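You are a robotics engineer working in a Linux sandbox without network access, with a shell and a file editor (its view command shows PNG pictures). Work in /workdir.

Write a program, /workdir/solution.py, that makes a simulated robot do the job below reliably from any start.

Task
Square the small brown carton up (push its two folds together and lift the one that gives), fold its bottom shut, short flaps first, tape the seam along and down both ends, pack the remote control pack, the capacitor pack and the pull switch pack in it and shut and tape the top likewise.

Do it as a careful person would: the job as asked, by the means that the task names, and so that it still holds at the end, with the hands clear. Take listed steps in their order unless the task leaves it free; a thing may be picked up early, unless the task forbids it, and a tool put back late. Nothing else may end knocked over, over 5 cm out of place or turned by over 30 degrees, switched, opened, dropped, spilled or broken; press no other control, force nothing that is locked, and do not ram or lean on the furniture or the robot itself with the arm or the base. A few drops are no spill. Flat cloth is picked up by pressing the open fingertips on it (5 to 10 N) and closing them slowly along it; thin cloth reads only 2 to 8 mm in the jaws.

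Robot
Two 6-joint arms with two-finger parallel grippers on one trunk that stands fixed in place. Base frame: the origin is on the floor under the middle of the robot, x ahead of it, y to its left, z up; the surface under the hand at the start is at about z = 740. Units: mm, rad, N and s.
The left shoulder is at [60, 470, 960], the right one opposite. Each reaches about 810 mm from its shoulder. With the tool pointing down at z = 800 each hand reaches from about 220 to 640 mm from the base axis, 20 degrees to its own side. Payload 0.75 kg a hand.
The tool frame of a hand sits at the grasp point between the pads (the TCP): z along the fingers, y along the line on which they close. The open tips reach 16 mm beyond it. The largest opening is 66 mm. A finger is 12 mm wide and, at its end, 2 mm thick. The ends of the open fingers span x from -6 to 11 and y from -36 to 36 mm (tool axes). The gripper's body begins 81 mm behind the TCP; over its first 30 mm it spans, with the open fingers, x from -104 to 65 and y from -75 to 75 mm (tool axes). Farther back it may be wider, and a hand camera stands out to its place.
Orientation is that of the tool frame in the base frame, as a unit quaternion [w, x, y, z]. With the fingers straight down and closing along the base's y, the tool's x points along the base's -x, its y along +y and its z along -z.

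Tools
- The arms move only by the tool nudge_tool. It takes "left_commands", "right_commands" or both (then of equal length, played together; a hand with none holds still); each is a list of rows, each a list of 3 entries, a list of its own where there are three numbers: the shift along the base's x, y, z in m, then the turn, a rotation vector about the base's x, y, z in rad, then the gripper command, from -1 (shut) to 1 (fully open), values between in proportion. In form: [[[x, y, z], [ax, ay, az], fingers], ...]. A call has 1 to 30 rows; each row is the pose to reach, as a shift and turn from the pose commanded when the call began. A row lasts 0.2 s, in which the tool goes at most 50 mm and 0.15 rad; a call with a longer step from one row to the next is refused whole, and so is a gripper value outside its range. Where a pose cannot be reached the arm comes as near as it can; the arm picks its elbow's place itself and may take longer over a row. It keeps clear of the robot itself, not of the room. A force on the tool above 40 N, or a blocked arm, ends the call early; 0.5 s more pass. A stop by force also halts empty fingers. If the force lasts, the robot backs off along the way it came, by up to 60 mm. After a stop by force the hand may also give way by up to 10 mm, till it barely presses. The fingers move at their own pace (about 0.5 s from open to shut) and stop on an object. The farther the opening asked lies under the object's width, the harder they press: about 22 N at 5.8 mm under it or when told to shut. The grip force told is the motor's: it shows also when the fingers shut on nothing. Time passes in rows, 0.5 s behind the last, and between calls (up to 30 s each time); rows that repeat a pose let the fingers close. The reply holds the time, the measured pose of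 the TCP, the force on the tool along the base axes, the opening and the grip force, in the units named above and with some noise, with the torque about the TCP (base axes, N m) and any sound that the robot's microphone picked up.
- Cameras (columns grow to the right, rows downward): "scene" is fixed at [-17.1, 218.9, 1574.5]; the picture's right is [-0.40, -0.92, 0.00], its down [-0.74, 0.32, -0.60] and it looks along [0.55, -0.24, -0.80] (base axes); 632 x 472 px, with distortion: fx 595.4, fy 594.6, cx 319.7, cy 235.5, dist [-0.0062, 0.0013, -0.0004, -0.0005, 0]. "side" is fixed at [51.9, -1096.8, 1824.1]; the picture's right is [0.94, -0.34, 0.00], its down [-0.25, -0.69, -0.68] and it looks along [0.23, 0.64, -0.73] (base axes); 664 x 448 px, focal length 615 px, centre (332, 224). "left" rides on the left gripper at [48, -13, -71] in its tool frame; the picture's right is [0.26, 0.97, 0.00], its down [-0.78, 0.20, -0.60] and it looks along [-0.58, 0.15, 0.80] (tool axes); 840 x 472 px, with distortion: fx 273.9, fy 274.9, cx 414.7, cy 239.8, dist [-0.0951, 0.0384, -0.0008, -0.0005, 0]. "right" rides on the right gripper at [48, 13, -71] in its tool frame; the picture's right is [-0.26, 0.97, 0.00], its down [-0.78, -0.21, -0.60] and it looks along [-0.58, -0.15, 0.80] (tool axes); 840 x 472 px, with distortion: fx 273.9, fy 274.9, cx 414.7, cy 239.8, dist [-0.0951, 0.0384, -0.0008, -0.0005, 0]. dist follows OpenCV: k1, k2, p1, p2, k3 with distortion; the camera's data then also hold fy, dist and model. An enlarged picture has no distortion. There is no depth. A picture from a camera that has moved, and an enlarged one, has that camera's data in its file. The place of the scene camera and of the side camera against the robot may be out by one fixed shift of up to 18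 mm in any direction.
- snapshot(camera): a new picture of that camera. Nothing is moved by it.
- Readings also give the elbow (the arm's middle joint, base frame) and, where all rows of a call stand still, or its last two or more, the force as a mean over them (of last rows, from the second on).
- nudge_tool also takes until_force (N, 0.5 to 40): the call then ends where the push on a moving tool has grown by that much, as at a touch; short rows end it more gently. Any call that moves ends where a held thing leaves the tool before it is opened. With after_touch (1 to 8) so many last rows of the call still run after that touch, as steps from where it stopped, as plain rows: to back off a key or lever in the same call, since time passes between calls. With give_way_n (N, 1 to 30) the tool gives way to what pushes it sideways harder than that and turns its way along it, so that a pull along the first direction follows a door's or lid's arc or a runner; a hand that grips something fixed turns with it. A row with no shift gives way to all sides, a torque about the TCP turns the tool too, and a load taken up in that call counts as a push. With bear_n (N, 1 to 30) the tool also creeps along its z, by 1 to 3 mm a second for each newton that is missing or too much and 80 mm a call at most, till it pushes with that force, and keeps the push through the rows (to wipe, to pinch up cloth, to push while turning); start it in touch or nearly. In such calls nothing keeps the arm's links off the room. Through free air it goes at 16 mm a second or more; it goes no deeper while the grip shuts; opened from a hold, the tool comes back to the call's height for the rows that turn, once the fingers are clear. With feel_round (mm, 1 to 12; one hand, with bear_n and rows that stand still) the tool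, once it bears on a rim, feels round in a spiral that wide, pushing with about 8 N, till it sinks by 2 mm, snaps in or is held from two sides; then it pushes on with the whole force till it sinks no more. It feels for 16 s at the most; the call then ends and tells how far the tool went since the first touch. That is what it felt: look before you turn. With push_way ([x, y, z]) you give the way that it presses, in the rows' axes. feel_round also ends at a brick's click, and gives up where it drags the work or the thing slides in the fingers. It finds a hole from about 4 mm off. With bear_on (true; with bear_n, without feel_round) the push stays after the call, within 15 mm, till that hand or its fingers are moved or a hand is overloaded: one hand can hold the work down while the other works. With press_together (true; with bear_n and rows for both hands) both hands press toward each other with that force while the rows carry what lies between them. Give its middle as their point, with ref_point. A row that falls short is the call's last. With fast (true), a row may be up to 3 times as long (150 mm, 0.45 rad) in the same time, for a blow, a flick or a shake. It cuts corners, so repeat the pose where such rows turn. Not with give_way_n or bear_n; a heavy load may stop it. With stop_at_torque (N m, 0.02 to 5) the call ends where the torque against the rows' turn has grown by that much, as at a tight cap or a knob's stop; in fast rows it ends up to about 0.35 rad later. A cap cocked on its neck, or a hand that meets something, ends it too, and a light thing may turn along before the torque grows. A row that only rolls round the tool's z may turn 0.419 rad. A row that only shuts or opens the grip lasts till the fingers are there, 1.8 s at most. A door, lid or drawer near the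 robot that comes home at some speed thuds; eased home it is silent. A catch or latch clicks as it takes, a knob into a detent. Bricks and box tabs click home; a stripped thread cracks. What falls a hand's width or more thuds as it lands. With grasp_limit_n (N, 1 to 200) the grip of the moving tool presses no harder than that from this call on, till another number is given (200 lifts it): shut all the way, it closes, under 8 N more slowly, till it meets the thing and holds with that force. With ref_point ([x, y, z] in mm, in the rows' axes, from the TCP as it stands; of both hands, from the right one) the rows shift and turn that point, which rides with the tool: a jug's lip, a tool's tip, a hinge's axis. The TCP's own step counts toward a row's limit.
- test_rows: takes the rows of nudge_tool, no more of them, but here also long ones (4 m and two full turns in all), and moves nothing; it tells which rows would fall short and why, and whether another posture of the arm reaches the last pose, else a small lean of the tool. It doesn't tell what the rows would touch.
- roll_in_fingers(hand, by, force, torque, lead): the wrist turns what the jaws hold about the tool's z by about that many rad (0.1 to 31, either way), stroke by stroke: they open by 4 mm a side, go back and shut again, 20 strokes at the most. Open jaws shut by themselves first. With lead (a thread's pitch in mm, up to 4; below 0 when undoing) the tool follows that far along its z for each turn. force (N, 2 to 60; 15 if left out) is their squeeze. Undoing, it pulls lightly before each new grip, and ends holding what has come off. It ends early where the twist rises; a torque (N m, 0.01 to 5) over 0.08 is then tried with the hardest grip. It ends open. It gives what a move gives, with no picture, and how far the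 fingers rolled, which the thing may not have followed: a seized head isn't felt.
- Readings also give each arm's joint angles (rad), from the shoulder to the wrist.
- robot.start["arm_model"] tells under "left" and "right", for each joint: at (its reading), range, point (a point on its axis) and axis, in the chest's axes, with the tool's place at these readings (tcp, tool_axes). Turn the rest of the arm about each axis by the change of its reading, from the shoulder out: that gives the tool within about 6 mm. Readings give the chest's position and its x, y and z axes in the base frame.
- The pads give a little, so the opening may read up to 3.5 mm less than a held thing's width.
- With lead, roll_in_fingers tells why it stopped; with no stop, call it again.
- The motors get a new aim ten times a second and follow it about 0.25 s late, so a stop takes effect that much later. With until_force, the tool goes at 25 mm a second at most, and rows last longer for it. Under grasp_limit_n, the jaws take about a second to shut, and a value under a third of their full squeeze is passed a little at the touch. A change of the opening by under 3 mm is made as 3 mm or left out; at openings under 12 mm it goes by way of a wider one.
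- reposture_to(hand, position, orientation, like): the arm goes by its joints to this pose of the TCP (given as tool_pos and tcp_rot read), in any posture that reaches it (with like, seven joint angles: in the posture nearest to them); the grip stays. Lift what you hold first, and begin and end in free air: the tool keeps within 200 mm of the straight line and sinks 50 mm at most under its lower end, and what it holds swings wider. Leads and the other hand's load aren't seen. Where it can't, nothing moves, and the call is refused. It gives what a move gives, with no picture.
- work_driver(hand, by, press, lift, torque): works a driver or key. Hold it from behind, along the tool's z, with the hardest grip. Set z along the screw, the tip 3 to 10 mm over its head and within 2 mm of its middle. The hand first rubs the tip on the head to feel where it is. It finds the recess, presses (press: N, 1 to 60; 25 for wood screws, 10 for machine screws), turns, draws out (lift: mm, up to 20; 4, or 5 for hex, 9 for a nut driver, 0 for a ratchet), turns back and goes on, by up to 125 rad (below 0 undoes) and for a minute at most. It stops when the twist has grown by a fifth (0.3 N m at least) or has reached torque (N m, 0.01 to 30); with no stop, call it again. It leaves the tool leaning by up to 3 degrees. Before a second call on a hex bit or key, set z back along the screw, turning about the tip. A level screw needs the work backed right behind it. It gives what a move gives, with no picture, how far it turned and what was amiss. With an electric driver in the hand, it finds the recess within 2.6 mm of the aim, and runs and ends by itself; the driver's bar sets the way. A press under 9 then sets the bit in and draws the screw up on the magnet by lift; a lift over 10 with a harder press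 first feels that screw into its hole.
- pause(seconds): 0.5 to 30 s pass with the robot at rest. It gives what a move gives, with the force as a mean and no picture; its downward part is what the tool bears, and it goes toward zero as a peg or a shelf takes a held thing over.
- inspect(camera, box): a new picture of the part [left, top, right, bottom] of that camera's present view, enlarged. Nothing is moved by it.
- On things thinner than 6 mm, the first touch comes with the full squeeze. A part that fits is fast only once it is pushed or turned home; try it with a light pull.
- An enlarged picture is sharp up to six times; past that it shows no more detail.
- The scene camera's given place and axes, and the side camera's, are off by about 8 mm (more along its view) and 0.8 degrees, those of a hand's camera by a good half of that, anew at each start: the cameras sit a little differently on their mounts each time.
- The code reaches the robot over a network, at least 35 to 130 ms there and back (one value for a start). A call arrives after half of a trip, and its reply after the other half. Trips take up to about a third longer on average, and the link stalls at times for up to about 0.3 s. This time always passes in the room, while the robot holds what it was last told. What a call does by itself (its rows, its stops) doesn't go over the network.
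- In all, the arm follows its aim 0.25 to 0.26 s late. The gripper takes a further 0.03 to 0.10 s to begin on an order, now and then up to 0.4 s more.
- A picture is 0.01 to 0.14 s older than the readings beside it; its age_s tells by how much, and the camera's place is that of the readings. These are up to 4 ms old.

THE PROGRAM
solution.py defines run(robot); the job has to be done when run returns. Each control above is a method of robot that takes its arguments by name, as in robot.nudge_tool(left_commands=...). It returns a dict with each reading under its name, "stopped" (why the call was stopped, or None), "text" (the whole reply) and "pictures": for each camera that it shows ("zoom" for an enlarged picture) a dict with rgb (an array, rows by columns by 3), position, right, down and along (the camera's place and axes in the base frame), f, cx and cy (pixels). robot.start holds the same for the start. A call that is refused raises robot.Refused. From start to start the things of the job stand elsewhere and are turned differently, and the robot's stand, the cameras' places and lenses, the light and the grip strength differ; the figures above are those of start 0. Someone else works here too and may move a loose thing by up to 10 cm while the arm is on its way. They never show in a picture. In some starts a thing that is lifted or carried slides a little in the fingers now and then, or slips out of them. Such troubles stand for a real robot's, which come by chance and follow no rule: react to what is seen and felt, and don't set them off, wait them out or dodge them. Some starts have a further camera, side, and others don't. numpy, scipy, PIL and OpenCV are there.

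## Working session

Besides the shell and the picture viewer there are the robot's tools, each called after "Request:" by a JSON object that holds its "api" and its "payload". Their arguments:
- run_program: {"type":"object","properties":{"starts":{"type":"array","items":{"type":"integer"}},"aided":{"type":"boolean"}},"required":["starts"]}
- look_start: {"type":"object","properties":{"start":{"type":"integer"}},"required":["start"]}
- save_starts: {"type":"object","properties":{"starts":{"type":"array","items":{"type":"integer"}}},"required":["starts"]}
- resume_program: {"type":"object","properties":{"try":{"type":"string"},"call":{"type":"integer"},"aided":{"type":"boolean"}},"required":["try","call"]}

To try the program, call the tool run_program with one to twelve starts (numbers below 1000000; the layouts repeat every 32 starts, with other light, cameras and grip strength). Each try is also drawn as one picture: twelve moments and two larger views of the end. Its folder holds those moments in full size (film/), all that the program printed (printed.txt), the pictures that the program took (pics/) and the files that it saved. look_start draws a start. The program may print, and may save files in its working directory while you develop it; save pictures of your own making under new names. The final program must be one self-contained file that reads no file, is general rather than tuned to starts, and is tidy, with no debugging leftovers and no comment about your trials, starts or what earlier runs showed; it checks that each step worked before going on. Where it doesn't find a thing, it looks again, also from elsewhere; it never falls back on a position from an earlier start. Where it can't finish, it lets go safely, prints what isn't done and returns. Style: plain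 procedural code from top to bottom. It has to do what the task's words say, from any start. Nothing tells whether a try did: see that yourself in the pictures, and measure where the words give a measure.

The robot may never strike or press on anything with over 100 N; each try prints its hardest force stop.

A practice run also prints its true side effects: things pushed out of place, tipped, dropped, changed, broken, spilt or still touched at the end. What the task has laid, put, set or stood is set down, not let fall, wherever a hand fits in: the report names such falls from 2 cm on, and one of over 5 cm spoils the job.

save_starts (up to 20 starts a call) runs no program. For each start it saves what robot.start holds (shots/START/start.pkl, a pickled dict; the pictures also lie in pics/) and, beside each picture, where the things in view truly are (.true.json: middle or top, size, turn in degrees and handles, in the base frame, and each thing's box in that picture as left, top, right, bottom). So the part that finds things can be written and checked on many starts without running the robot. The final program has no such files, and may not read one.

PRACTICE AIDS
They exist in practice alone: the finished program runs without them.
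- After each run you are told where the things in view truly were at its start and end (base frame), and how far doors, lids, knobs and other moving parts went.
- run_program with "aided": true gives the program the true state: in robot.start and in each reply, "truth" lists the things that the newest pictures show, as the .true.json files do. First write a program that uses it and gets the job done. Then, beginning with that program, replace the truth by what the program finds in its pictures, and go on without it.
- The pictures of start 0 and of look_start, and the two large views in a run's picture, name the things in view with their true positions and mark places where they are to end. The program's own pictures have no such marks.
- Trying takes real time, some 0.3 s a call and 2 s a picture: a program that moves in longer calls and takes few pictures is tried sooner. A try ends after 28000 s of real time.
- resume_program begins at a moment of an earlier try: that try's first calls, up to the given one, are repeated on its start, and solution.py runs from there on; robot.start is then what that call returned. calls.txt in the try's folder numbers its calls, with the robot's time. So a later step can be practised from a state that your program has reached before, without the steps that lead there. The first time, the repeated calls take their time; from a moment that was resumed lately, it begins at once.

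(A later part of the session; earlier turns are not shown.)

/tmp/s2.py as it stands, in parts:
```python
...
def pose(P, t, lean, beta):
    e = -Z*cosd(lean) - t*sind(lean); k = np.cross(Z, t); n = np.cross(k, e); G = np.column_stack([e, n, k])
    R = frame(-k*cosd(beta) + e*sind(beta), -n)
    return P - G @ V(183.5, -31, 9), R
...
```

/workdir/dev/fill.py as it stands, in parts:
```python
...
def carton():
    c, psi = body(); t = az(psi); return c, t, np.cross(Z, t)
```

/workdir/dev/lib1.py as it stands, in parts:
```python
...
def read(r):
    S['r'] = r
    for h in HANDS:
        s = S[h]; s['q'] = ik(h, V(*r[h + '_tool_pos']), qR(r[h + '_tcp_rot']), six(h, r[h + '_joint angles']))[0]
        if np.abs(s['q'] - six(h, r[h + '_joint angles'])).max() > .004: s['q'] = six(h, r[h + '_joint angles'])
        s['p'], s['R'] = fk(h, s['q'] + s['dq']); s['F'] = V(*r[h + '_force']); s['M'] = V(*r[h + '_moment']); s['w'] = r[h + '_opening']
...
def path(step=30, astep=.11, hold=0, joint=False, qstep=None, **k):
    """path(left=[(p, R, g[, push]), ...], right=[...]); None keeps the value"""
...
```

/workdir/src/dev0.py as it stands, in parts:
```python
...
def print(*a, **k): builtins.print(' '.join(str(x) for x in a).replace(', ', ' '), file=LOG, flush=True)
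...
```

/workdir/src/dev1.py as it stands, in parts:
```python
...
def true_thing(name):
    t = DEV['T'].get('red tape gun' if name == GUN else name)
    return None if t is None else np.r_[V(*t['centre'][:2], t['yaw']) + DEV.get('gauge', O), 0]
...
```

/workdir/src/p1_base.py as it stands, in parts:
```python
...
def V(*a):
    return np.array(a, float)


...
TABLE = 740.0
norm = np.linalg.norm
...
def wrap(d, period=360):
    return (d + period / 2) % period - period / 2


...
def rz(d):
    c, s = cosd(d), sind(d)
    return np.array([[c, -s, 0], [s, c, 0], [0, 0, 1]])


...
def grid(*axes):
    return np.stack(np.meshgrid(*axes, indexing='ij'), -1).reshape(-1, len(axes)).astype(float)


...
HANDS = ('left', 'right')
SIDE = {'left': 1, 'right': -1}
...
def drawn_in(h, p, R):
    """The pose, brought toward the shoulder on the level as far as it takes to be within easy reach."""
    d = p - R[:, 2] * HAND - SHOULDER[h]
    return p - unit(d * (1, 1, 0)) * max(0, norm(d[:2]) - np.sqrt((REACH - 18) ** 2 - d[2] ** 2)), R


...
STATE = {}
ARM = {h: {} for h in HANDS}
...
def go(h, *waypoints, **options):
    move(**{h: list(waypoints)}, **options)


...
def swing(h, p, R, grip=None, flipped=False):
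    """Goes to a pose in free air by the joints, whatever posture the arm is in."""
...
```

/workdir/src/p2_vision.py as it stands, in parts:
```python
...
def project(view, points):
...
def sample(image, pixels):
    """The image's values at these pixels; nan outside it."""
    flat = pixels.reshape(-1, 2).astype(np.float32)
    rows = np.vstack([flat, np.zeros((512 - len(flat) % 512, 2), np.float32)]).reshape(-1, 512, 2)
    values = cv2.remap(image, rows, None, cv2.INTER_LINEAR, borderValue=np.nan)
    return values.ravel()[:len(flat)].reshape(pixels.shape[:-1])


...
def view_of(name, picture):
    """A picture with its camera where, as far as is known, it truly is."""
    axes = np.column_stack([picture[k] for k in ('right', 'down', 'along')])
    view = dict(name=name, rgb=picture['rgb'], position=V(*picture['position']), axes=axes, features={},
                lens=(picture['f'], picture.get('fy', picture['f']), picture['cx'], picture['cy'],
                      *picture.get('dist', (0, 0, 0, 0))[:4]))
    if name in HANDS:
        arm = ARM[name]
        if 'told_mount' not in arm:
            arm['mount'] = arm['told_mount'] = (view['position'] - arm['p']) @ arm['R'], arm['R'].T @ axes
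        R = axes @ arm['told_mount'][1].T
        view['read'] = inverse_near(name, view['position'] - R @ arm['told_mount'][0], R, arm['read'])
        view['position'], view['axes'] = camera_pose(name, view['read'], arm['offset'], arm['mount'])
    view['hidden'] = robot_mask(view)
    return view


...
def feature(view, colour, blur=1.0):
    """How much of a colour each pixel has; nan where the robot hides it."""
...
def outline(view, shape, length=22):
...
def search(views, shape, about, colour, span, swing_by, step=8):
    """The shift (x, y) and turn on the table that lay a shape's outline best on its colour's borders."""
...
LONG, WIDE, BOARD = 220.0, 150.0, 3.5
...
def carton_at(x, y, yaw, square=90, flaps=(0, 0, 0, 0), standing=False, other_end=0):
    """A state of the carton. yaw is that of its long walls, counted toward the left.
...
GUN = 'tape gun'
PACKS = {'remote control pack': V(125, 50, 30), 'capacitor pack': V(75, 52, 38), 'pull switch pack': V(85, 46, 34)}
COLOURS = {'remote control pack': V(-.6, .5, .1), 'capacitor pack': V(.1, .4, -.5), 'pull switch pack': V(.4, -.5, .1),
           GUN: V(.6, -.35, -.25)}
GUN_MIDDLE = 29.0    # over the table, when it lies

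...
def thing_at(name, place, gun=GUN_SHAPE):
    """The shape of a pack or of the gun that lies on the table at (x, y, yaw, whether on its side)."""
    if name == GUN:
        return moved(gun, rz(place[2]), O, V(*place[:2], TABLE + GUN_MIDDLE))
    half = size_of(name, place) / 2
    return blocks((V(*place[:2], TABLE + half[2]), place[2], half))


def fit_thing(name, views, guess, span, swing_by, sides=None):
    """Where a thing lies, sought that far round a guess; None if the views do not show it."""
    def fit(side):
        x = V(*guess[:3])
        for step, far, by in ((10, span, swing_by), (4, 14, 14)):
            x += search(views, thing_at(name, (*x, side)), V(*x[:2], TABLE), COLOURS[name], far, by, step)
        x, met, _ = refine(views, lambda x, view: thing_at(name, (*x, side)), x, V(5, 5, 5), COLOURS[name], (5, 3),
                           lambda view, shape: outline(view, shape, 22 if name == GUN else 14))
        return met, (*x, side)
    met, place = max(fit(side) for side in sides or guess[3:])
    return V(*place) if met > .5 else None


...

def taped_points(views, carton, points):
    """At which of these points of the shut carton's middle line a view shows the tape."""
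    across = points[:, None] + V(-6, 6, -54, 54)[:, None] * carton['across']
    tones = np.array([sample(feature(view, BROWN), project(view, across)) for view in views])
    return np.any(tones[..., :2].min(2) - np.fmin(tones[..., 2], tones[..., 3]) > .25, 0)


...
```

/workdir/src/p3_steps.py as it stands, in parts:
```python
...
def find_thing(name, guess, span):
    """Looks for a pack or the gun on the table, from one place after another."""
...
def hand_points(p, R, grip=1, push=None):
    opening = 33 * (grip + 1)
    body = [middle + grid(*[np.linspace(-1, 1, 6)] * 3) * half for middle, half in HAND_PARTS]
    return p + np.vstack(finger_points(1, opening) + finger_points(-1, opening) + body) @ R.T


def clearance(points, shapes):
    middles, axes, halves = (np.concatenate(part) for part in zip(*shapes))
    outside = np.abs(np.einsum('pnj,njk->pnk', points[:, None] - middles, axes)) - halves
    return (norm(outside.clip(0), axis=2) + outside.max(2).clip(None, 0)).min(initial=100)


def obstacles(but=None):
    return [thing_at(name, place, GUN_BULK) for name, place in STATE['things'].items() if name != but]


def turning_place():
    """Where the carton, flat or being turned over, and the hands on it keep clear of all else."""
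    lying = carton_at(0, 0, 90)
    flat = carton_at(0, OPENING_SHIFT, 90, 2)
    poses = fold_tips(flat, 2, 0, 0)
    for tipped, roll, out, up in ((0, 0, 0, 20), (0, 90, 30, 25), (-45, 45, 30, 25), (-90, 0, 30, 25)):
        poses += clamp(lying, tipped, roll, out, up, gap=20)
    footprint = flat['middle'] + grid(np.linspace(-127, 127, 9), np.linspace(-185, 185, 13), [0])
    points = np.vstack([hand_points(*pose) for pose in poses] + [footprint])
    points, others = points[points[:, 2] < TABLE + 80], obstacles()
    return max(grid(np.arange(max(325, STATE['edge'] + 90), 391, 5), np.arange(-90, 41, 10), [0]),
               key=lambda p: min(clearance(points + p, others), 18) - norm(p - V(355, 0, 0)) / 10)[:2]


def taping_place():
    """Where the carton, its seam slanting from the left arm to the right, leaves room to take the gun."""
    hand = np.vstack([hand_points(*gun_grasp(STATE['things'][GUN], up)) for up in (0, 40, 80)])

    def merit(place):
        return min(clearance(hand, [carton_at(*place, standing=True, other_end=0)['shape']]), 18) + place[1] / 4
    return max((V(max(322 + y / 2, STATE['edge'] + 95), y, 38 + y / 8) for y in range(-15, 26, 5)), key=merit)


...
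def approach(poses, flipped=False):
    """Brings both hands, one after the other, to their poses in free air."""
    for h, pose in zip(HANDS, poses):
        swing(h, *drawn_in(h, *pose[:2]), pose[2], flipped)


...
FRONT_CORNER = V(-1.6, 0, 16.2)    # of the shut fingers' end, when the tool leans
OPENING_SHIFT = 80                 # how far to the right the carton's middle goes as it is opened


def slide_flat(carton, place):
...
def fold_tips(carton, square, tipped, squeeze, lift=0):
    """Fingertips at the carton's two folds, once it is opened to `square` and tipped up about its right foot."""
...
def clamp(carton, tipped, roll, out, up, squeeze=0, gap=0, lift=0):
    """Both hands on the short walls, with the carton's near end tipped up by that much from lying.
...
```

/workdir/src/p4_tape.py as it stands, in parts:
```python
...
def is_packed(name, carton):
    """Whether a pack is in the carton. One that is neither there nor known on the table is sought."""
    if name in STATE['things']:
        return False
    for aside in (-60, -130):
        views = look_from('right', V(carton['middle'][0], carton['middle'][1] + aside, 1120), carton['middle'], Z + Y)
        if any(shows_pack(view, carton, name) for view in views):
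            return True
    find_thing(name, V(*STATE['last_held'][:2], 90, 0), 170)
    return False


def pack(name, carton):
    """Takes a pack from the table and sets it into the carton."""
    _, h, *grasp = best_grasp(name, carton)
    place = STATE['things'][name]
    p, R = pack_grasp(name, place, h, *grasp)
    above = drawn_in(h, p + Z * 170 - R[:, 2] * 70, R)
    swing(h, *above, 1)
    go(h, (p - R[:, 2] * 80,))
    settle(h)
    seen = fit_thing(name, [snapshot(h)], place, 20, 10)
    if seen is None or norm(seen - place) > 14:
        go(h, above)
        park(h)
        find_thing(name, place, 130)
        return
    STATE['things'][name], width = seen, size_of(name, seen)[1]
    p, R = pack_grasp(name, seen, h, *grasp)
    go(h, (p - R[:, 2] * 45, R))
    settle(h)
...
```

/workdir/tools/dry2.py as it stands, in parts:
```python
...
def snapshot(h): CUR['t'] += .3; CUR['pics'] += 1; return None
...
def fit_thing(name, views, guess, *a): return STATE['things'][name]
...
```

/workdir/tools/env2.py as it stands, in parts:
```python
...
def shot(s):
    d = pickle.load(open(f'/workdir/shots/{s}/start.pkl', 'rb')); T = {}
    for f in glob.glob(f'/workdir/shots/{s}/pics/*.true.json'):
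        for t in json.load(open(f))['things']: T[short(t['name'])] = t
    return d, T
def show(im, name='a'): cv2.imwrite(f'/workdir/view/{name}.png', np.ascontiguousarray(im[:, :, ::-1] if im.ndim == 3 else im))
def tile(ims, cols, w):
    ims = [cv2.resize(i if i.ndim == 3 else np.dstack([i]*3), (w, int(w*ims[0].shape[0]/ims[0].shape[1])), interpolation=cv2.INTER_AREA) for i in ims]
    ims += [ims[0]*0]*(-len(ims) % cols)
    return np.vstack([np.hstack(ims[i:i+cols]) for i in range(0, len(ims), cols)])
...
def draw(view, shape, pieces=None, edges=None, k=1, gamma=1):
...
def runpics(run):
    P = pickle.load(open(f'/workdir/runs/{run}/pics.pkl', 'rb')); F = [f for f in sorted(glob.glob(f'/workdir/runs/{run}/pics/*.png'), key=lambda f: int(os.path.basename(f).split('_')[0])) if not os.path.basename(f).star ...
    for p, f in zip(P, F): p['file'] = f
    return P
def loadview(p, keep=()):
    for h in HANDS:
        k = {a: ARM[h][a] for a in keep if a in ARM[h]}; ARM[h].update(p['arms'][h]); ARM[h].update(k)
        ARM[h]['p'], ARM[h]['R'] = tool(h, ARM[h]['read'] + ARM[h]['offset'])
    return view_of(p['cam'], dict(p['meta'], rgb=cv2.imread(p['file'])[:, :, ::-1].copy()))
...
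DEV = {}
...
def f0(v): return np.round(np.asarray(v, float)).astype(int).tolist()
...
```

View /workdir/view/a.png

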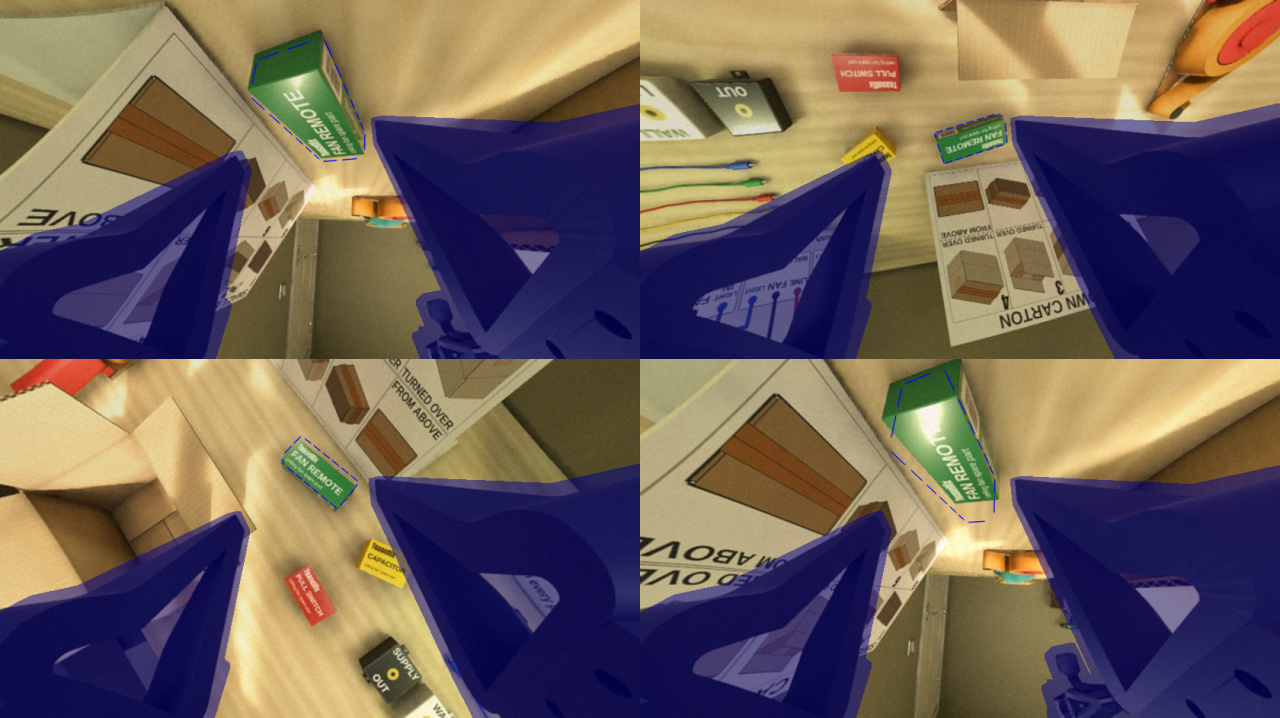

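```bash
cd /workdir; cat > tools/evalp.py <<'E'
exec(open('/workdir/tools/env2.py').read())
import re
def closelooks(runs):
    for run in runs:
        names={}; log=open(f'runs/{run}/log.txt').read()
        marks=[(int(m[1]),m[2]) for m in re.finditer(r'^\d+ pack call (\d+) t \d+ (.*)$',log,re.M)]
        P=runpics(run)
        for c,name in marks:
            p=next((p for p in P if p['n']>c and p['n']<=c+5),None)
            if p and p['step']=='pack' and p['tag'] is None: yield run,name,p
if __name__=='__main__':
    runs=[os.path.basename(r) for a in sys.argv[1:] for r in sorted(glob.glob(f'runs/{a}*'))]
    _refine=refine
    def refine(*a,**k):
        r=_refine(*a,**k); DEV['met']=r[1]; DEV['x']=r[0]; return r
    last=None
    for run,name,p in closelooks(runs):
        STATE.update(p['state']); v=loadview(p); DEV.update(T=p['T'],gauge=p['gauge']); pl=STATE['things'][name].copy(); pl[3]=0
        if (run,name)==last: continue
        last=run,name
        r=fit_thing(name,[v],pl,20,10); t=true_thing(name)
        print(run,p['n'],name[:4],'prior err',f0(wrap(pl-t,180)[:3]),'fit err',f0(wrap(DEV['x']-t[:3],180)),'met %.2f'%DEV['met'])
E
python3 tools/evalp.py 070 071; python3 - <<'E'
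exec(open('/workdir/tools/env2.py').read())
P=[p for p in runpics('071_start17') if p['step']=='pack']; name='remote control pack'
p=P[0]; STATE.update(p['state']); v=loadview(p)
f=np.nan_to_num(feature(v,COLOURS[name])); print(np.percentile(f,[1,50,99]))
g=np.nan_to_num(feature(v,V(-1,1,0)))
show(np.hstack([v['rgb'][:260,250:550]]+[np.dstack([np.clip(128+300*x[:260,250:550],0,255).astype(np.uint8)]*3) for x in (f,g)]))
E
```

```text
[-0.35 -0.06  0.26]Traceback (most recent call last):
  File "/workdir/tools/evalp.py", line 18, in <module>
    STATE.update(p['state']); v=loadview(p); DEV.update(T=p['T'],gauge=p['gauge']); pl=STATE['things'][name].copy(); pl[3]=0
                                                                                                                     ~~^^^
IndexError: index 3 is out of bounds for axis 0 with size 3
```

View /workdir/view/a.png

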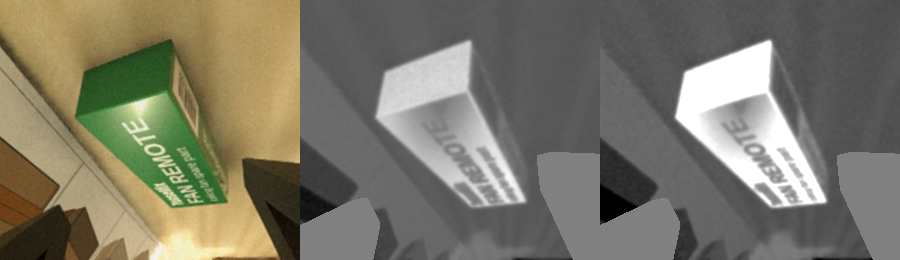

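```bash
cd /workdir; sed -i "s/pl=STATE\['things'\]\[name\].copy(); pl\[3\]=0/pl=np.r_[STATE['things'][name][:3],0]/" tools/evalp.py; python3 tools/evalp.py 069 070 071
```

```text
069_start11 264 remo prior err [2, 3, -1] fit err [0, 3, 0] met 0.84
070_start0 244 remo prior err [0, 1, -1] fit err [1, 0, -4] met 0.36
070_start14 284 remo prior err [0, -2, -1] fit err [-1, -1, -1] met 0.83
070_start14 302 capa prior err [2, -3, 6] fit err [1, 1, 0] met 0.75
070_start14 321 pull prior err [-1, -2, 0] fit err [0, 6, 0] met 0.61
070_start24 281 remo prior err [-2, -2, 0] fit err [1, 0, 0] met 0.54
070_start24 316 capa prior err [-3, -3, 5] fit err [0, 0, 0] met 0.75
070_start24 336 pull prior err [-3, -2, -2] fit err [0, 4, 0] met 0.56
070_start5 278 remo prior err [-17, 3, -2] fit err [2, 0, -1] met 0.75
070_start5 307 capa prior err [0, 0, 1] fit err [0, 0, -1] met 0.75
070_start5 327 pull prior err [0, 0, -1] fit err [0, 6, 0] met 0.58
071_start17 272 remo prior err [2, 4, 0] fit err [0, -2, 0] met 0.47
071_start19 305 remo prior err [-1, -2, 0] fit err [0, 2, 0] met 0.57
071_start25 290 remo prior err [-1, -2, -1] fit err [0, 0, 0] met 0.53
071_start25 313 capa prior err [-2, -1, 0] fit err [-1, 0, 0] met 0.67
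071_start25 334 pull prior err [-3, -2, -1] fit err [-1, 0, 0] met 0.77
```

```bash
cd /workdir; cat > tools/evals.py <<'E'
exec(open('/workdir/tools/env2.py').read())
def survey_views(run):
    P=runpics(run); later=next(p for p in P if p['step'] or p['tag']); 
    first=[p for p in P if 'things' not in p['state']]
    for h in HANDS: ARM[h].update(later['arms'][h])
    off={h:(later['arms'][h]['offset'],later['arms'][h]['mount'],later['arms'][h]['told_mount']) for h in HANDS}
    views=[]
    for p in first:
        for h in HANDS: p['arms'][h].update(offset=off[h][0],mount=off[h][1])
        views.append(loadview(p))
    g=later['gauge']
    DEV.update(T=later['T'],gauge=g if g is not None else O); return views,P
if __name__=='__main__':
    runs=[os.path.basename(r) for a in sys.argv[1:] for r in sorted(glob.glob(f'runs/{a}*'))]
    _refine=refine
    def refine(*a,**k):
        r=_refine(*a,**k); DEV['met']=r[1]; DEV['x']=r[0]; return r
    for run in runs:
        views,P=survey_views(run); s=run
        for name in (GUN,*PACKS):
            guess, span, swing_by = ((400, 350, 0, 0), 200, 60) if name == GUN else ((550, -150, 90, 0), 280, 90)
            near = [view for view in views if (view['name'] == 'left') == (name == GUN)]
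            r=fit_thing(name, near, guess, span, swing_by); t=true_thing(name)
            s+=' | %s %s %.2f%s'%(name[:3], f0(wrap(DEV['x']-t[:3],180)) if t is not None else '?', DEV['met'], '' if r is not None else ' NONE')
        print(s.replace(', ',' '),flush=True)
E
time python3 tools/evals.py 069 070 071
```

```text
069_start11 | tap [-3 0 1] 0.75 | rem [2 3 -1] 0.76 | cap [2 0 0] 0.84 | pul [2 0 -1] 0.80
069_start23 | tap [-3 0 0] 0.82 | rem [2 1 0] 0.82 | cap [5 0 -3] 0.73 | pul [3 0 -1] 0.55
069_start26 | tap [0 -1 1] 0.67 | rem [1 0 -1] 0.54 | cap [1 -2 0] 0.84 | pul [-1 -1 -1] 0.60
069_start6 | tap [-8 -1 1] 0.74 | rem [-4 2 2] 0.59 | cap [0 1 2] 0.84 | pul [-8 1 7] 0.60
070_start0 | tap [1 0 0] 0.85 | rem [0 1 0] 0.82 | cap [73 86 -49] 0.13 NONE | pul [1 0 -1] 0.76
070_start14 | tap [1 -1 1] 0.71 | rem [0 -2 -1] 0.73 | cap [0 -3 0] 0.89 | pul [-1 -2 0] 0.76
070_start17 | tap [-4 1 0] 0.64 | rem [2 4 0] 0.80 | cap [6 2 0] 0.71 | pul [3 1 -2] 0.78
070_start19 | tap [0 0 1] 0.81 | rem [-1 -2 0] 0.75 | cap [1 -1 3] 0.71 | pul [0 -1 0] 0.66
070_start24 | tap [7 0 1] 0.70 | rem [-2 -2 0] 0.66 | cap [-3 -3 4] 0.64 | pul [-3 -3 -1] 0.61
070_start5 | tap [1 0 1] 0.77 | rem [-1 1 -1] 0.62 | cap [0 -1 -1] 0.87 | pul [0 0 -1] 0.61
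071_start0 | tap [2 0 0] 0.81 | rem [0 0 0] 0.83 | cap [73 85 -49] 0.13 NONE | pul [0 0 -1] 0.77
071_start17 | tap [-4 0 0] 0.62 | rem [2 4 0] 0.80 | cap [5 3 0] 0.70 | pul [3 1 -2] 0.77
071_start19 | tap [0 0 1] 0.79 | rem [-2 -1 -2] 0.71 | cap [2 -1 4] 0.57 | pul [0 -1 0] 0.67
071_start23 | tap [-3 -1 0] 0.78 | rem [2 1 0] 0.83 | cap [5 0 -4] 0.75 | pul [2 0 -1] 0.60
071_start25 | tap [5 -1 0] 0.75 | rem [-1 -2 -1] 0.76 | cap [1 2 18] 0.45 NONE | pul [-3 -2 0] 0.69
071_start6 | tap [-8 -1 1] 0.73 | rem [-4 2 2] 0.66 | cap [-3 1 -1] 0.89 | pul [-31 4 9] 0.58
real	0m51.049s
user	0m49.812s
sys	0m0.462s
```

```bash
cd /workdir; python3 - <<'E'
__name__='x'
exec(open('/workdir/tools/evals.py').read())
ims=[]
import warnings; warnings.simplefilter('ignore')
for run in ('071_start0','071_start19','071_start25'):
    views,P=survey_views(run); near=[v for v in views if v['name']=='right']
    xs,ys=np.arange(780,300,-3),np.arange(150,-500,-3); pts=grid(xs,ys,[TABLE+34])
    px=[project(v,pts) for v in near]
    rgb=np.nanmedian([np.stack([sample(feature(v,c),p) for c in np.eye(3)],-1) for v,p in zip(near,px)],0)
    ims.append(np.nan_to_num(np.exp(rgb)-12).clip(0,255).astype(np.uint8).reshape(len(xs),-1,3))
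    for n in PACKS:
        f=np.nan_to_num(rgb@COLOURS[n]-np.nanmedian(rgb@COLOURS[n])); ims.append(np.clip(100+200*f,0,255).astype(np.uint8).reshape(len(xs),-1))
show(tile(ims,4,320))
E
```

```text
(no output)
```

View /workdir/view/a.png

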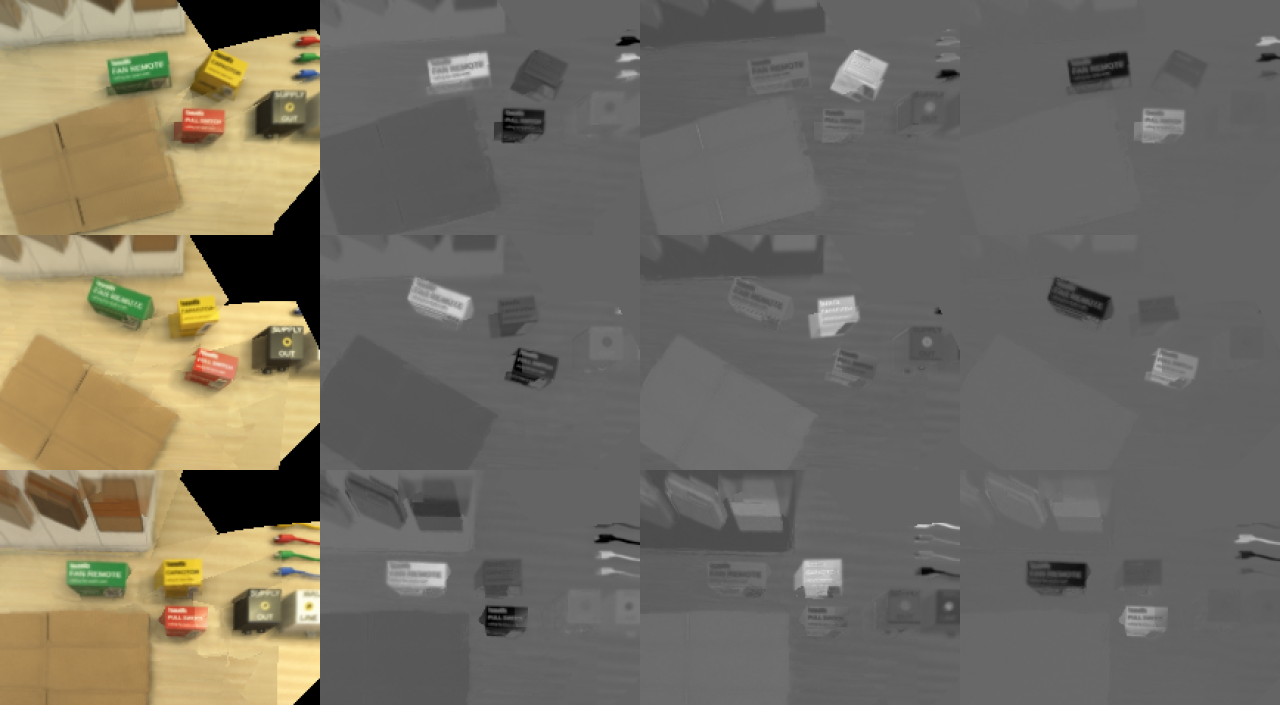

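```bash
cd /workdir; python3 - <<'E'
exec(open('/workdir/tools/env2.py').read())
ims=[]
for run in ('071_start25','071_start19'):
  for p in runpics(run):
    if p['step']=='pack' and p['tag'] is None and p['cam']=='right' and p['arms']['right']['p'][2]>950 and p['arms']['right']['p'][0]<470 and len(ims)<7 and not p['state']['guesses']:
        STATE.update(p['state']); v=loadview(p); c=STATE['carton']
        if norm(v['position'][:2]-c['middle'][:2])>150: continue
        print(run,p['n'],f0(v['position']),f0(c['middle']))
        ims.append(draw(v,None)[:,130:700])
show(tile(ims,4,320))
E
```

```text
071_start25 307 [305, -51, 1121] [306, 8, 792]
071_start25 309 [306, -122, 1119] [306, 8, 792]
071_start25 331 [300, -51, 1121] [300, 7, 792]
071_start25 351 [296, -58, 1120] [296, 1, 792]
071_start25 353 [296, -129, 1120] [296, 1, 792]
071_start25 355 [290, -121, 1101] [296, 1, 792]
071_start25 357 [289, -136, 1099] [296, 1, 792]
```

View /workdir/view/a.png

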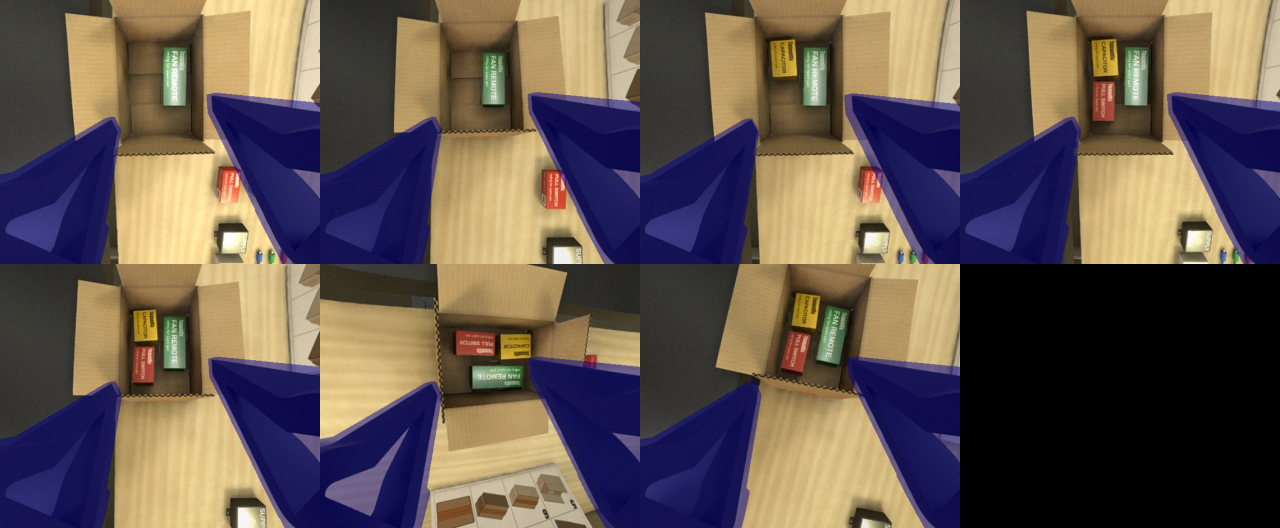

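```bash
cd /workdir; python3 - <<'E'
p='src/p2_vision.py'; s=open(p).read()
a=s.index("def fit_thing"); b=s.index("def taped_points")
s=s[:a]+'''def coloured_spot(views, name, middle, span):
    """The spot within `span` (x, y) of a point that has most of a pack's colour, and by how much it stands out."""
    axes = [np.arange(-half, half + 1, 4) for half in span]
    points = middle + grid(*axes, [0])
    tones = np.ma.masked_invalid([sample(feature(view, COLOURS[name]), project(view, points)) for view in views])
    tones = np.ma.median(tones - np.median(np.r_[0, tones.compressed()]), 0).filled(0)
    tones = cv2.GaussianBlur(tones.reshape(len(axes[0]), -1), (0, 0), 3.5, borderType=cv2.BORDER_CONSTANT)
    return points[tones.argmax()], tones.max()


def fit_thing(name, views, guess, span, swing_by, sides=(0,)):
    """Where a thing lies, sought that far round a guess; None if the views do not show it."""
    def fit(side):
        x = V(*guess[:3])
        for step, far, by in ((10 if name == GUN else 6, span, swing_by), (4, 14, 14)):
            x += search(views, thing_at(name, (*x, side)), V(*x[:2], TABLE), COLOURS[name], far, by, step)
        x, met, _ = refine(views, lambda x, view: thing_at(name, (*x, side)), x, V(5, 5, 5), COLOURS[name], (5, 3),
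                           lambda view, shape: outline(view, shape, 22 if name == GUN else 14))
        return met - .15 * side, (*x, side)
    if name != GUN:
        spot, strength = coloured_spot(views, name, V(*guess[:2], TABLE + PACKS[name][2]), (span + 70, span + 70))
        if strength < PACK_TONE:
            return None
        guess, span = (*spot[:2], guess[2]), PACKS[name][0] / 2
    met, place = max(fit(side) for side in sides)
    return V(*place) if met > (.5 if name == GUN else .3) else None


def shows_pack(view, carton, name):
    """Whether the pack's colour shows inside the open carton, which stands across before the robot."""
    return coloured_spot([view], name, carton['middle'] - Z * 12, (64, 100))[1] > PACK_TONE


'''+s[b:]
s=s.replace("GUN_MIDDLE = 29.0 ","PACK_TONE = .12      # by which a pack's colour stands out at the least\nGUN_MIDDLE = 29.0 ")
open(p,'w').write(s)
E
cat > /tmp/t.py <<'E'
__name__='x'
exec(open('/workdir/tools/evalp.py').read())
for run in ('070_start14','070_start24','070_start5','071_start25','071_start19'):
  for p in runpics(run):
    if p['step']=='pack' and p['tag'] is None and p['cam']=='right' and p['arms']['right']['p'][2]>950 and not p['state']['guesses']:
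        STATE.update(p['state']); v=loadview(p); c=STATE['carton']
        if norm(v['position'][:2]-c['middle'][:2])>150 or p['n']>360: continue
        print(run,p['n'],[ '%.2f%s'%(coloured_spot([v],n,c['middle']-Z*12,(64,100))[1], '' if n in STATE['things'] else '*') for n in PACKS])
E
python3 /tmp/t.py
sed -i "s/^    _refine=refine/    _cs=coloured_spot\n    def coloured_spot(*a): r=_cs(*a); DEV['st']=r[1]; return r\n    _refine=refine/" tools/evalp.py tools/evals.py
sed -i "s/'met %.2f'%DEV\['met'\])/'met %.2f st %.2f'%(DEV['met'],DEV['st']))/" tools/evalp.py
sed -i "s/%s %s %.2f%s'%(name\[:3\], \(.*\), DEV\['met'\], /%s %s %.2f %.2f%s'%(name[:3], \1, DEV['met'], DEV.get('st',0), /" tools/evals.py
python3 tools/evalp.py 069 070 071; python3 tools/evals.py 069 070 071 | cut -d'|' -f1,3-
```

```text
071_start25 307 ['0.21*', '0.03', '0.01']
071_start25 309 ['0.26*', '0.02', '0.01']
071_start25 331 ['0.21*', '0.36*', '0.02']
071_start25 351 ['0.21*', '0.38*', '0.19*']
071_start25 353 ['0.26*', '0.45*', '0.21*']
071_start25 355 ['0.28*', '0.43*', '0.20*']
071_start25 357 ['0.27*', '0.46*', '0.21*']
071_start19 323 ['0.22*', '0.02', '0.01']
071_start19 325 ['0.26*', '0.02', '0.01']
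069_start11 264 remo prior err [2, 3, -1] fit err [0, 4, 0] met 0.84 st 0.24
070_start0 244 remo prior err [0, 1, -1] fit err [5, 0, 0] met 0.41 st 0.26
070_start14 284 remo prior err [0, -2, -1] fit err [-1, -1, -1] met 0.83 st 0.29
070_start14 302 capa prior err [2, -3, 6] fit err [1, 1, 0] met 0.75 st 0.46
070_start14 321 pull prior err [-1, -2, 0] fit err [0, 6, 0] met 0.61 st 0.21
070_start24 281 remo prior err [-2, -2, 0] fit err [1, 0, 0] met 0.54 st 0.19
070_start24 316 capa prior err [-3, -3, 5] fit err [0, 0, 0] met 0.75 st 0.32
070_start24 336 pull prior err [-3, -2, -2] fit err [0, -1, 0] met 0.75 st 0.23
070_start5 278 remo prior err [-17, 3, -2] fit err [2, 0, -1] met 0.79 st 0.30
070_start5 307 capa prior err [0, 0, 1] fit err [0, 0, 0] met 0.75 st 0.36
070_start5 327 pull prior err [0, 0, -1] fit err [0, 0, 0] met 0.78 st 0.21
071_start17 272 remo prior err [2, 4, 0] fit err [0, -2, 0] met 0.47 st 0.22
071_start19 305 remo prior err [-1, -2, 0] fit err [0, 2, 0] met 0.57 st 0.28
071_start25 290 remo prior err [-1, -2, -1] fit err [0, 0, 0] met 0.53 st 0.22
071_start25 313 capa prior err [-2, -1, 0] fit err [-1, 0, 0] met 0.67 st 0.36
071_start25 334 pull prior err [-3, -2, -1] fit err [-1, 0, 0] met 0.77 st 0.23
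069_start11 | rem [2 3 -2] 0.76 0.33 | cap [2 0 0] 0.86 0.34 | pul [2 0 -1] 0.81 0.24
069_start23 | rem [2 1 0] 0.82 0.37 | cap [5 0 -2] 0.78 0.28 | pul [3 -1 -4] 0.58 0.16
069_start26 | rem [1 0 -1] 0.54 0.37 | cap [1 -1 2] 0.78 0.45 | pul [-1 -1 0] 0.61 0.19
069_start6 | rem [-4 2 2] 0.59 0.34 | cap [0 1 2] 0.85 0.50 | pul [-8 1 7] 0.58 0.18
070_start0 | rem [0 1 0] 0.82 0.38 | cap [2 0 -1] 0.86 0.46 | pul [1 0 -1] 0.76 0.20
070_start14 | rem [0 -2 -1] 0.73 0.36 | cap [0 -3 1] 0.89 0.47 | pul [-1 -2 0] 0.76 0.19
070_start17 | rem [2 4 0] 0.81 0.38 | cap [6 2 -1] 0.75 0.48 | pul [3 1 -2] 0.78 0.21
070_start19 | rem [-1 -2 0] 0.76 0.38 | cap [0 -1 0] 0.68 0.42 | pul [0 -1 0] 0.66 0.17
070_start24 | rem [-2 -2 0] 0.65 0.37 | cap [-3 -3 4] 0.65 0.45 | pul [-3 -2 -1] 0.61 0.19
070_start5 | rem [-1 1 -1] 0.62 0.34 | cap [0 0 0] 0.87 0.47 | pul [0 0 -1] 0.61 0.13
071_start0 | rem [0 0 0] 0.83 0.38 | cap [2 -1 -1] 0.82 0.45 | pul [0 0 -1] 0.75 0.20
071_start17 | rem [2 3 0] 0.82 0.37 | cap [5 3 0] 0.70 0.48 | pul [3 1 -2] 0.77 0.21
071_start19 | rem [-1 -2 0] 0.80 0.38 | cap [1 0 0] 0.64 0.42 | pul [0 -1 -1] 0.67 0.17
071_start23 | rem [2 1 0] 0.83 0.37 | cap [5 0 -2] 0.82 0.28 | pul [3 -1 -4] 0.58 0.16
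071_start25 | rem [-1 -2 -1] 0.76 0.38 | cap [-3 -4 -2] 0.80 0.45 | pul [-3 -2 0] 0.69 0.20
071_start6 | rem [-4 2 2] 0.66 0.35 | cap [-3 1 0] 0.88 0.50 | pul [-31 4 9] 0.56 0.18
```

```bash
cd /workdir; python3 - <<'E'
p='src/p2_vision.py'; s=open(p).read()
s=s.replace("'pull switch pack': V(.4, -.5, .1)","'pull switch pack': V(.6, -.75, .15)").replace("PACK_TONE = .12 ","PACK_TONE = .1  ")
open(p,'w').write(s)
E
cat runs/071_start6/log.txt | head; sed -E 's/ F\[[^]]*\] w[0-9]+//g' runs/071_start6/trace.txt | cut -c1-150 | head -40; python3 - <<'E'
exec(open('/workdir/tools/env2.py').read())
d,T=shot(6); print({n:(T[n]['centre'],T[n]['yaw']) for n in (*PACKS,'red tape gun')})
P=[p for p in runpics('071_start6') if p['tag']=='carton']
ims=[cv2.imread(p['file'])[:,:,::-1] for p in P[:4]]; show(tile(ims,2,640))
E
```

```text
survey [293 -65 72] gauge [0.0 0.0 0.0] edge 243 [-8 -1 1 0] [-4 2 2 0] [0 1 2 0] [-1 0 0 0]
01 slide_flat call 38 t 59 [353 20 90]
    carton [353 23 91 2 1 3 -2 1] m0.95
02 open_carton call 53 t 90 0
    poor look [369 -45 81 82 -7 -5 0 3] 0.34
    poor look [364 -37 86 80 -3 0 2 6] 0.51
    poor look [363 -37 86 80 -2 0 0 2] 0.45
    poor look [363 -50 81 78 -1 11 2 1] 0.45
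Stopped: the carton is not to be made out. Not done: square the carton up stand it on end shut and tape its bottom turn it over pack the three packs shut and tape its top.
03 back_off call 86 t 168
39 67 slide_flat+7 l[332 320 1038]
40 69 slide_flat+7 l[330 51 847]
41 70 slide_flat+7 r[329 -316 1036]
42 72 slide_flat+7 r[256 -180 846]
43 74 slide_flat+8 l[329 51 779] r[253 -183 778]
44 75 slide_flat+9 r[257 -181 778]
45 76 slide_flat+11 l[330 51 768] r[258 -180 769]
46 80 slide_flat+12 l[354 145 767] r[357 -98 770]
47 82 slide_flat+13 l[353 143 826] r[358 -99 828]
54 91 open_carton+8 l[332 272 1042] c[357 23 89 2 0 0 0 0] z746
55 94 open_carton+8 l[351 225 826] c[357 23 89 2 0 0 0 0] z746
56 95 open_carton+8 r[324 -264 1037] c[357 23 89 2 0 0 0 0] z746
57 98 open_carton+8 r[356 -178 830] c[357 23 89 2 0 0 0 0] z746
58 99 open_carton+9 l[351 223 766] r[354 -178 769] c[357 23 89 2 0 0 0 0] z746
59 100 open_carton+13 l[349 224 758] r[354 -178 759] c[357 23 89 2 0 0 0 0] z746
60 102 open_carton+17 r[356 -160 760] c[358 32 90 2 0 0 0 0] z746
61 104 open_carton+18 l[350 223 759] r[358 -159 760] c[358 32 90 2 0 0 0 0] z746
62 107 open_carton+23 l[350 224 759] r[358 -141 829] c[361 41 91 29 0 0 0 0] z779
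63 110 open_carton+23 l[355 174 760] r[359 -150 880] c[366 10 91 55 0 0 0 0] z806
64 113 open_carton+23 l[357 100 759] r[355 -156 908] c[366 -32 90 85 0 0 0 0] z822
65 118 open_carton+26 l[353 16 926] r[357 -164 904] c[368 -76 89 125 0 0 0 0] z904
66 129 open_carton+27 l[353 13 930] r[358 -166 903] c[369 -78 90 125 0 0 0 0] z906
67 133 open_carton+28 l[351 67 760] r[359 -159 908] c[380 -40 85 100 0 0 0 0] z847
68 136 open_carton+29 l[351 129 878] r[355 -232 1016] c[372 -40 84 81 0 0 2 0] z828
87 173 back_off+6 l[362 170 1072] c[372 -40 84 81 0 0 2 0] z828
88 174 back_off+6 r[356 -190 1059] c[372 -40 84 81 0 0 2 0] z828
89 175 back_off+20 l[362 170 1072] c[372 -40 84 81 0 0 2 0] z828
90 176 back_off+21 l[361 210 1072] c[372 -40 84 81 0 0 2 0] z828
91 177 back_off+20 r[356 -190 1060] c[372 -40 84 81 0 0 2 0] z828
92 179 back_off+21 r[356 -229 1059] c[372 -40 84 81 0 0 2 0] z828
{'remote control pack': ([526.0, -18.0, 755.0], -98.0), 'capacitor pack': ([533.0, -184.0, 759.0], -85.0), 'pull switch pack': ([440.0, -215.0, 757.0], -111.0), 'red tape gun': ([356.0, 355.0, 769.0], 2.0)}
```

View /workdir/view/a.png

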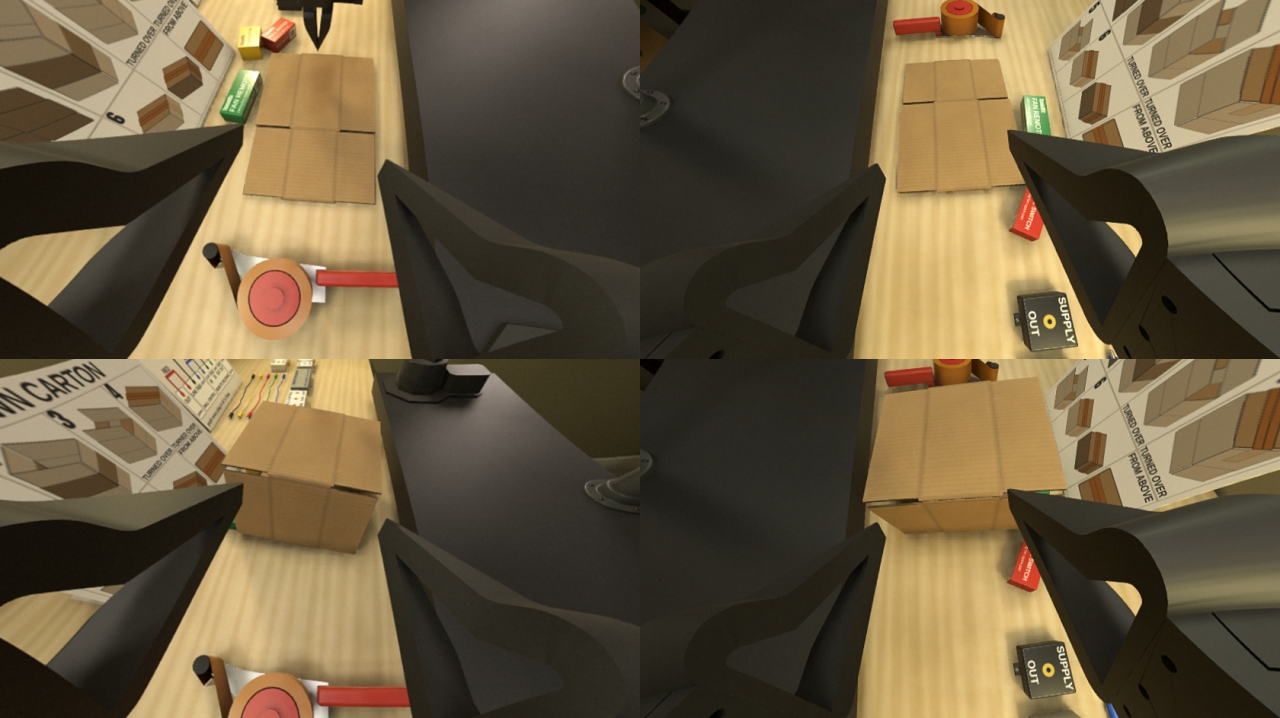

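```bash
cd /workdir; python3 - <<'E'
import glob,re
for r in sorted(glob.glob('runs/069*')+glob.glob('runs/07[01]*')):
    L=[l for l in open(r+'/trace.txt') if 'open_carton' in l and ' c[' in l]
    C=[[int(x) for x in re.search(r' c\[([^]]*)\]',l)[1].split()[:4]] for l in L]
    Q=[l for l in open(r+'/trace.txt') if 'quarter_turn' in l and ' c[' in l]
    D=[[int(x) for x in re.search(r' c\[([^]]*)\]',l)[1].split()[:4]] for l in Q[:12]]
    if C: print(r[5:],len(C),C[0],'xmax',max(c[0] for c in C),'ymin',min(c[1] for c in C),C[-1],'stand',D[-1] if D else '')
E
python3 - <<'E'
exec(open('/workdir/tools/env2.py').read())
for s in range(25):
    d,T=shot(s); print(s,*[f0(T[n]['centre'][:2]) for n in PACKS], end=' ; ' if s%2==0 else '\n')
E
```

```text
069_start11 16 [352, 68, 92, 2] xmax 370 ymin -33 [370, -21, 90, 80] stand [350, 1, 92, 90]
069_start23 30 [368, -28, 91, 2] xmax 383 ymin -160 [377, -132, 88, 93] stand [360, -81, 91, 90]
069_start26 16 [373, 26, 90, 2] xmax 385 ymin -76 [383, -58, 88, 78] stand [367, -41, 91, 89]
069_start6 16 [328, 25, 90, 2] xmax 342 ymin -76 [341, -60, 87, 79] stand [324, -40, 92, 89]
070_start0 16 [370, 26, 91, 2] xmax 384 ymin -74 [383, -58, 88, 78] stand [359, -50, 90, 90]
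070_start14 16 [325, 15, 89, 2] xmax 338 ymin -85 [336, -68, 86, 79] stand [317, -70, 90, 90]
070_start17 16 [363, 52, 90, 2] xmax 375 ymin -50 [373, -35, 87, 81] stand [354, -41, 94, 89]
070_start19 15 [356, 13, 90, 2] xmax 365 ymin -87 [364, -69, 86, 78] stand [366, -67, 85, 91]
070_start24 16 [359, 22, 89, 2] xmax 365 ymin -79 [358, -54, 90, 92] stand [349, -60, 89, 90]
070_start5 16 [356, 30, 90, 2] xmax 368 ymin -72 [367, -57, 89, 78] stand [348, -90, 90, 90]
071_start0 16 [369, 27, 92, 2] xmax 386 ymin -75 [385, -58, 90, 77] stand [386, -57, 90, 89]
071_start17 16 [362, 51, 90, 2] xmax 373 ymin -51 [372, -36, 88, 81] stand [353, -41, 94, 90]
071_start19 16 [355, 14, 90, 2] xmax 366 ymin -87 [365, -69, 87, 79] stand [346, -71, 89, 90]
071_start23 16 [345, -9, 90, 2] xmax 363 ymin -110 [362, -96, 87, 78] stand [365, -95, 88, 90]
071_start25 16 [359, 23, 90, 2] xmax 377 ymin -80 [376, -66, 87, 78] stand [351, -61, 90, 90]
071_start6 15 [357, 23, 89, 2] xmax 380 ymin -78 [372, -40, 84, 81] stand 
0 [645, -129] [635, -303] [533, -262] ; 1 [558, -69] [569, -229] [455, -309]
2 [560, -170] [584, -300] [496, -300] ; 3 [608, -99] [630, -277] [512, -262]
4 [602, -57] [609, -261] [466, -301] ; 5 [506, -50] [541, -272] [444, -271]
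6 [526, -18] [533, -184] [440, -215] ; 7 [564, 16] [598, -169] [490, -164]
8 [571, -67] [565, -237] [446, -291] ; 9 [562, -74] [568, -217] [481, -212]
10 [557, 46] [559, -139] [468, -195] ; 11 [607, 70] [608, -130] [509, -156]
12 [558, -71] [596, -249] [483, -245] ; 13 [582, -145] [600, -299] [522, -299]
14 [494, -55] [550, -231] [453, -231] ; 15 [569, -154] [589, -354] [507, -351]
16 [588, 17] [578, -189] [507, -141] ; 17 [599, -56] [602, -240] [476, -211]
18 [618, -110] [628, -284] [560, -266] ; 19 [653, -92] [623, -253] [515, -290]
20 [623, 60] [623, -115] [533, -125] ; 21 [629, -77] [625, -253] [506, -250]
22 [583, -15] [584, -211] [470, -260] ; 23 [575, -154] [573, -318] [469, -361]
24 [573, -40] [573, -215] [483, -225] ; 
```

```bash
cd /workdir; python3 - <<'E'
p='src/p3_steps.py'; s=open(p).read()
a=s.index("def turning_place"); b=s.index("def taping_place")
s=s[:a]+'''def turning_place():
    """Where the carton, flat or being turned over, and the hands on it keep clear of all else."""
    poses = fold_tips(carton_at(0, OPENING_SHIFT, 90, 2), 2, 0, 0)
    for tipped, roll, out, up in ((0, 0, 0, 20), (0, 90, 30, 25), (-45, 45, 30, 25), (-90, 0, 30, 25)):
        poses += clamp(carton_at(0, 0, 90), tipped, roll, out, up, gap=20)
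    footprint = grid(np.linspace(-127, 127 + OPENING_DRIFT, 9), np.linspace(-185, 185, 13) + OPENING_SHIFT, [TABLE + 5])
    points = np.vstack([hand_points(*pose) for pose in poses] + [footprint])
    points = points[points[:, 2] < TABLE + 80]

    def merit(place):
        return sum(min(clearance(points + place, [other]), 18) for other in obstacles()) - norm(place - 350 * X) / 10
    return max(grid(np.arange(max(305, STATE['edge'] + 75), 386, 5), np.arange(-90, 41, 10), [0]), key=merit)[:2]


'''+s[b:]
s=s.replace("OPENING_SHIFT = 80                 # how far to the right the carton's middle goes as it is opened\n","OPENING_SHIFT = 80                 # how far to the right the carton's middle goes as it is opened\nOPENING_DRIFT = 20                 # and how far from the robot\n")
s=s.replace('''    for h, pose in zip(HANDS, poses):
        swing(h, *drawn_in(h, *pose[:2]), pose[2], flipped)
''','''    for h, (p, R, grip, *_) in zip(HANDS, poses):
        try:
            swing(h, *drawn_in(h, p, R), grip, flipped)
        except STATE['robot'].Refused:
            swing(h, *drawn_in(h, p + V(0, SIDE[h] * 70, 70), R), grip, flipped)
            go(h, drawn_in(h, p, R))
''')
open(p,'w').write(s)
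p='src/p4_tape.py'; s=open(p).read()
s=s.replace('''    find_thing(name, V(*STATE['last_held'][:2], 90, 0), 170)
    return False
''','''    place = find_thing(name, V(*STATE['last_held'][:2], 90, 0), 170)
    if np.all(np.abs((V(*place[:2], 0) - carton['middle']) @ rz(carton['yaw']))[:2] < (LONG / 2, WIDE / 2)):
        del STATE['things'][name]
    return name not in STATE['things']
''')
s=s.replace('''    seen = fit_thing(name, [snapshot(h)], place, 20, 10)
''','''    seen = fit_thing(name, [snapshot(h)], place, 20, 30, (0, 1))
''')
open(p,'w').write(s)
E
grep -n "find_thing" -A16 src/p3_steps.py | sed -n 18,45p
```

```text
67-    raise RuntimeError('the %s is not to be seen' % name)
68-
69-
70-def expect(*cartons):
```

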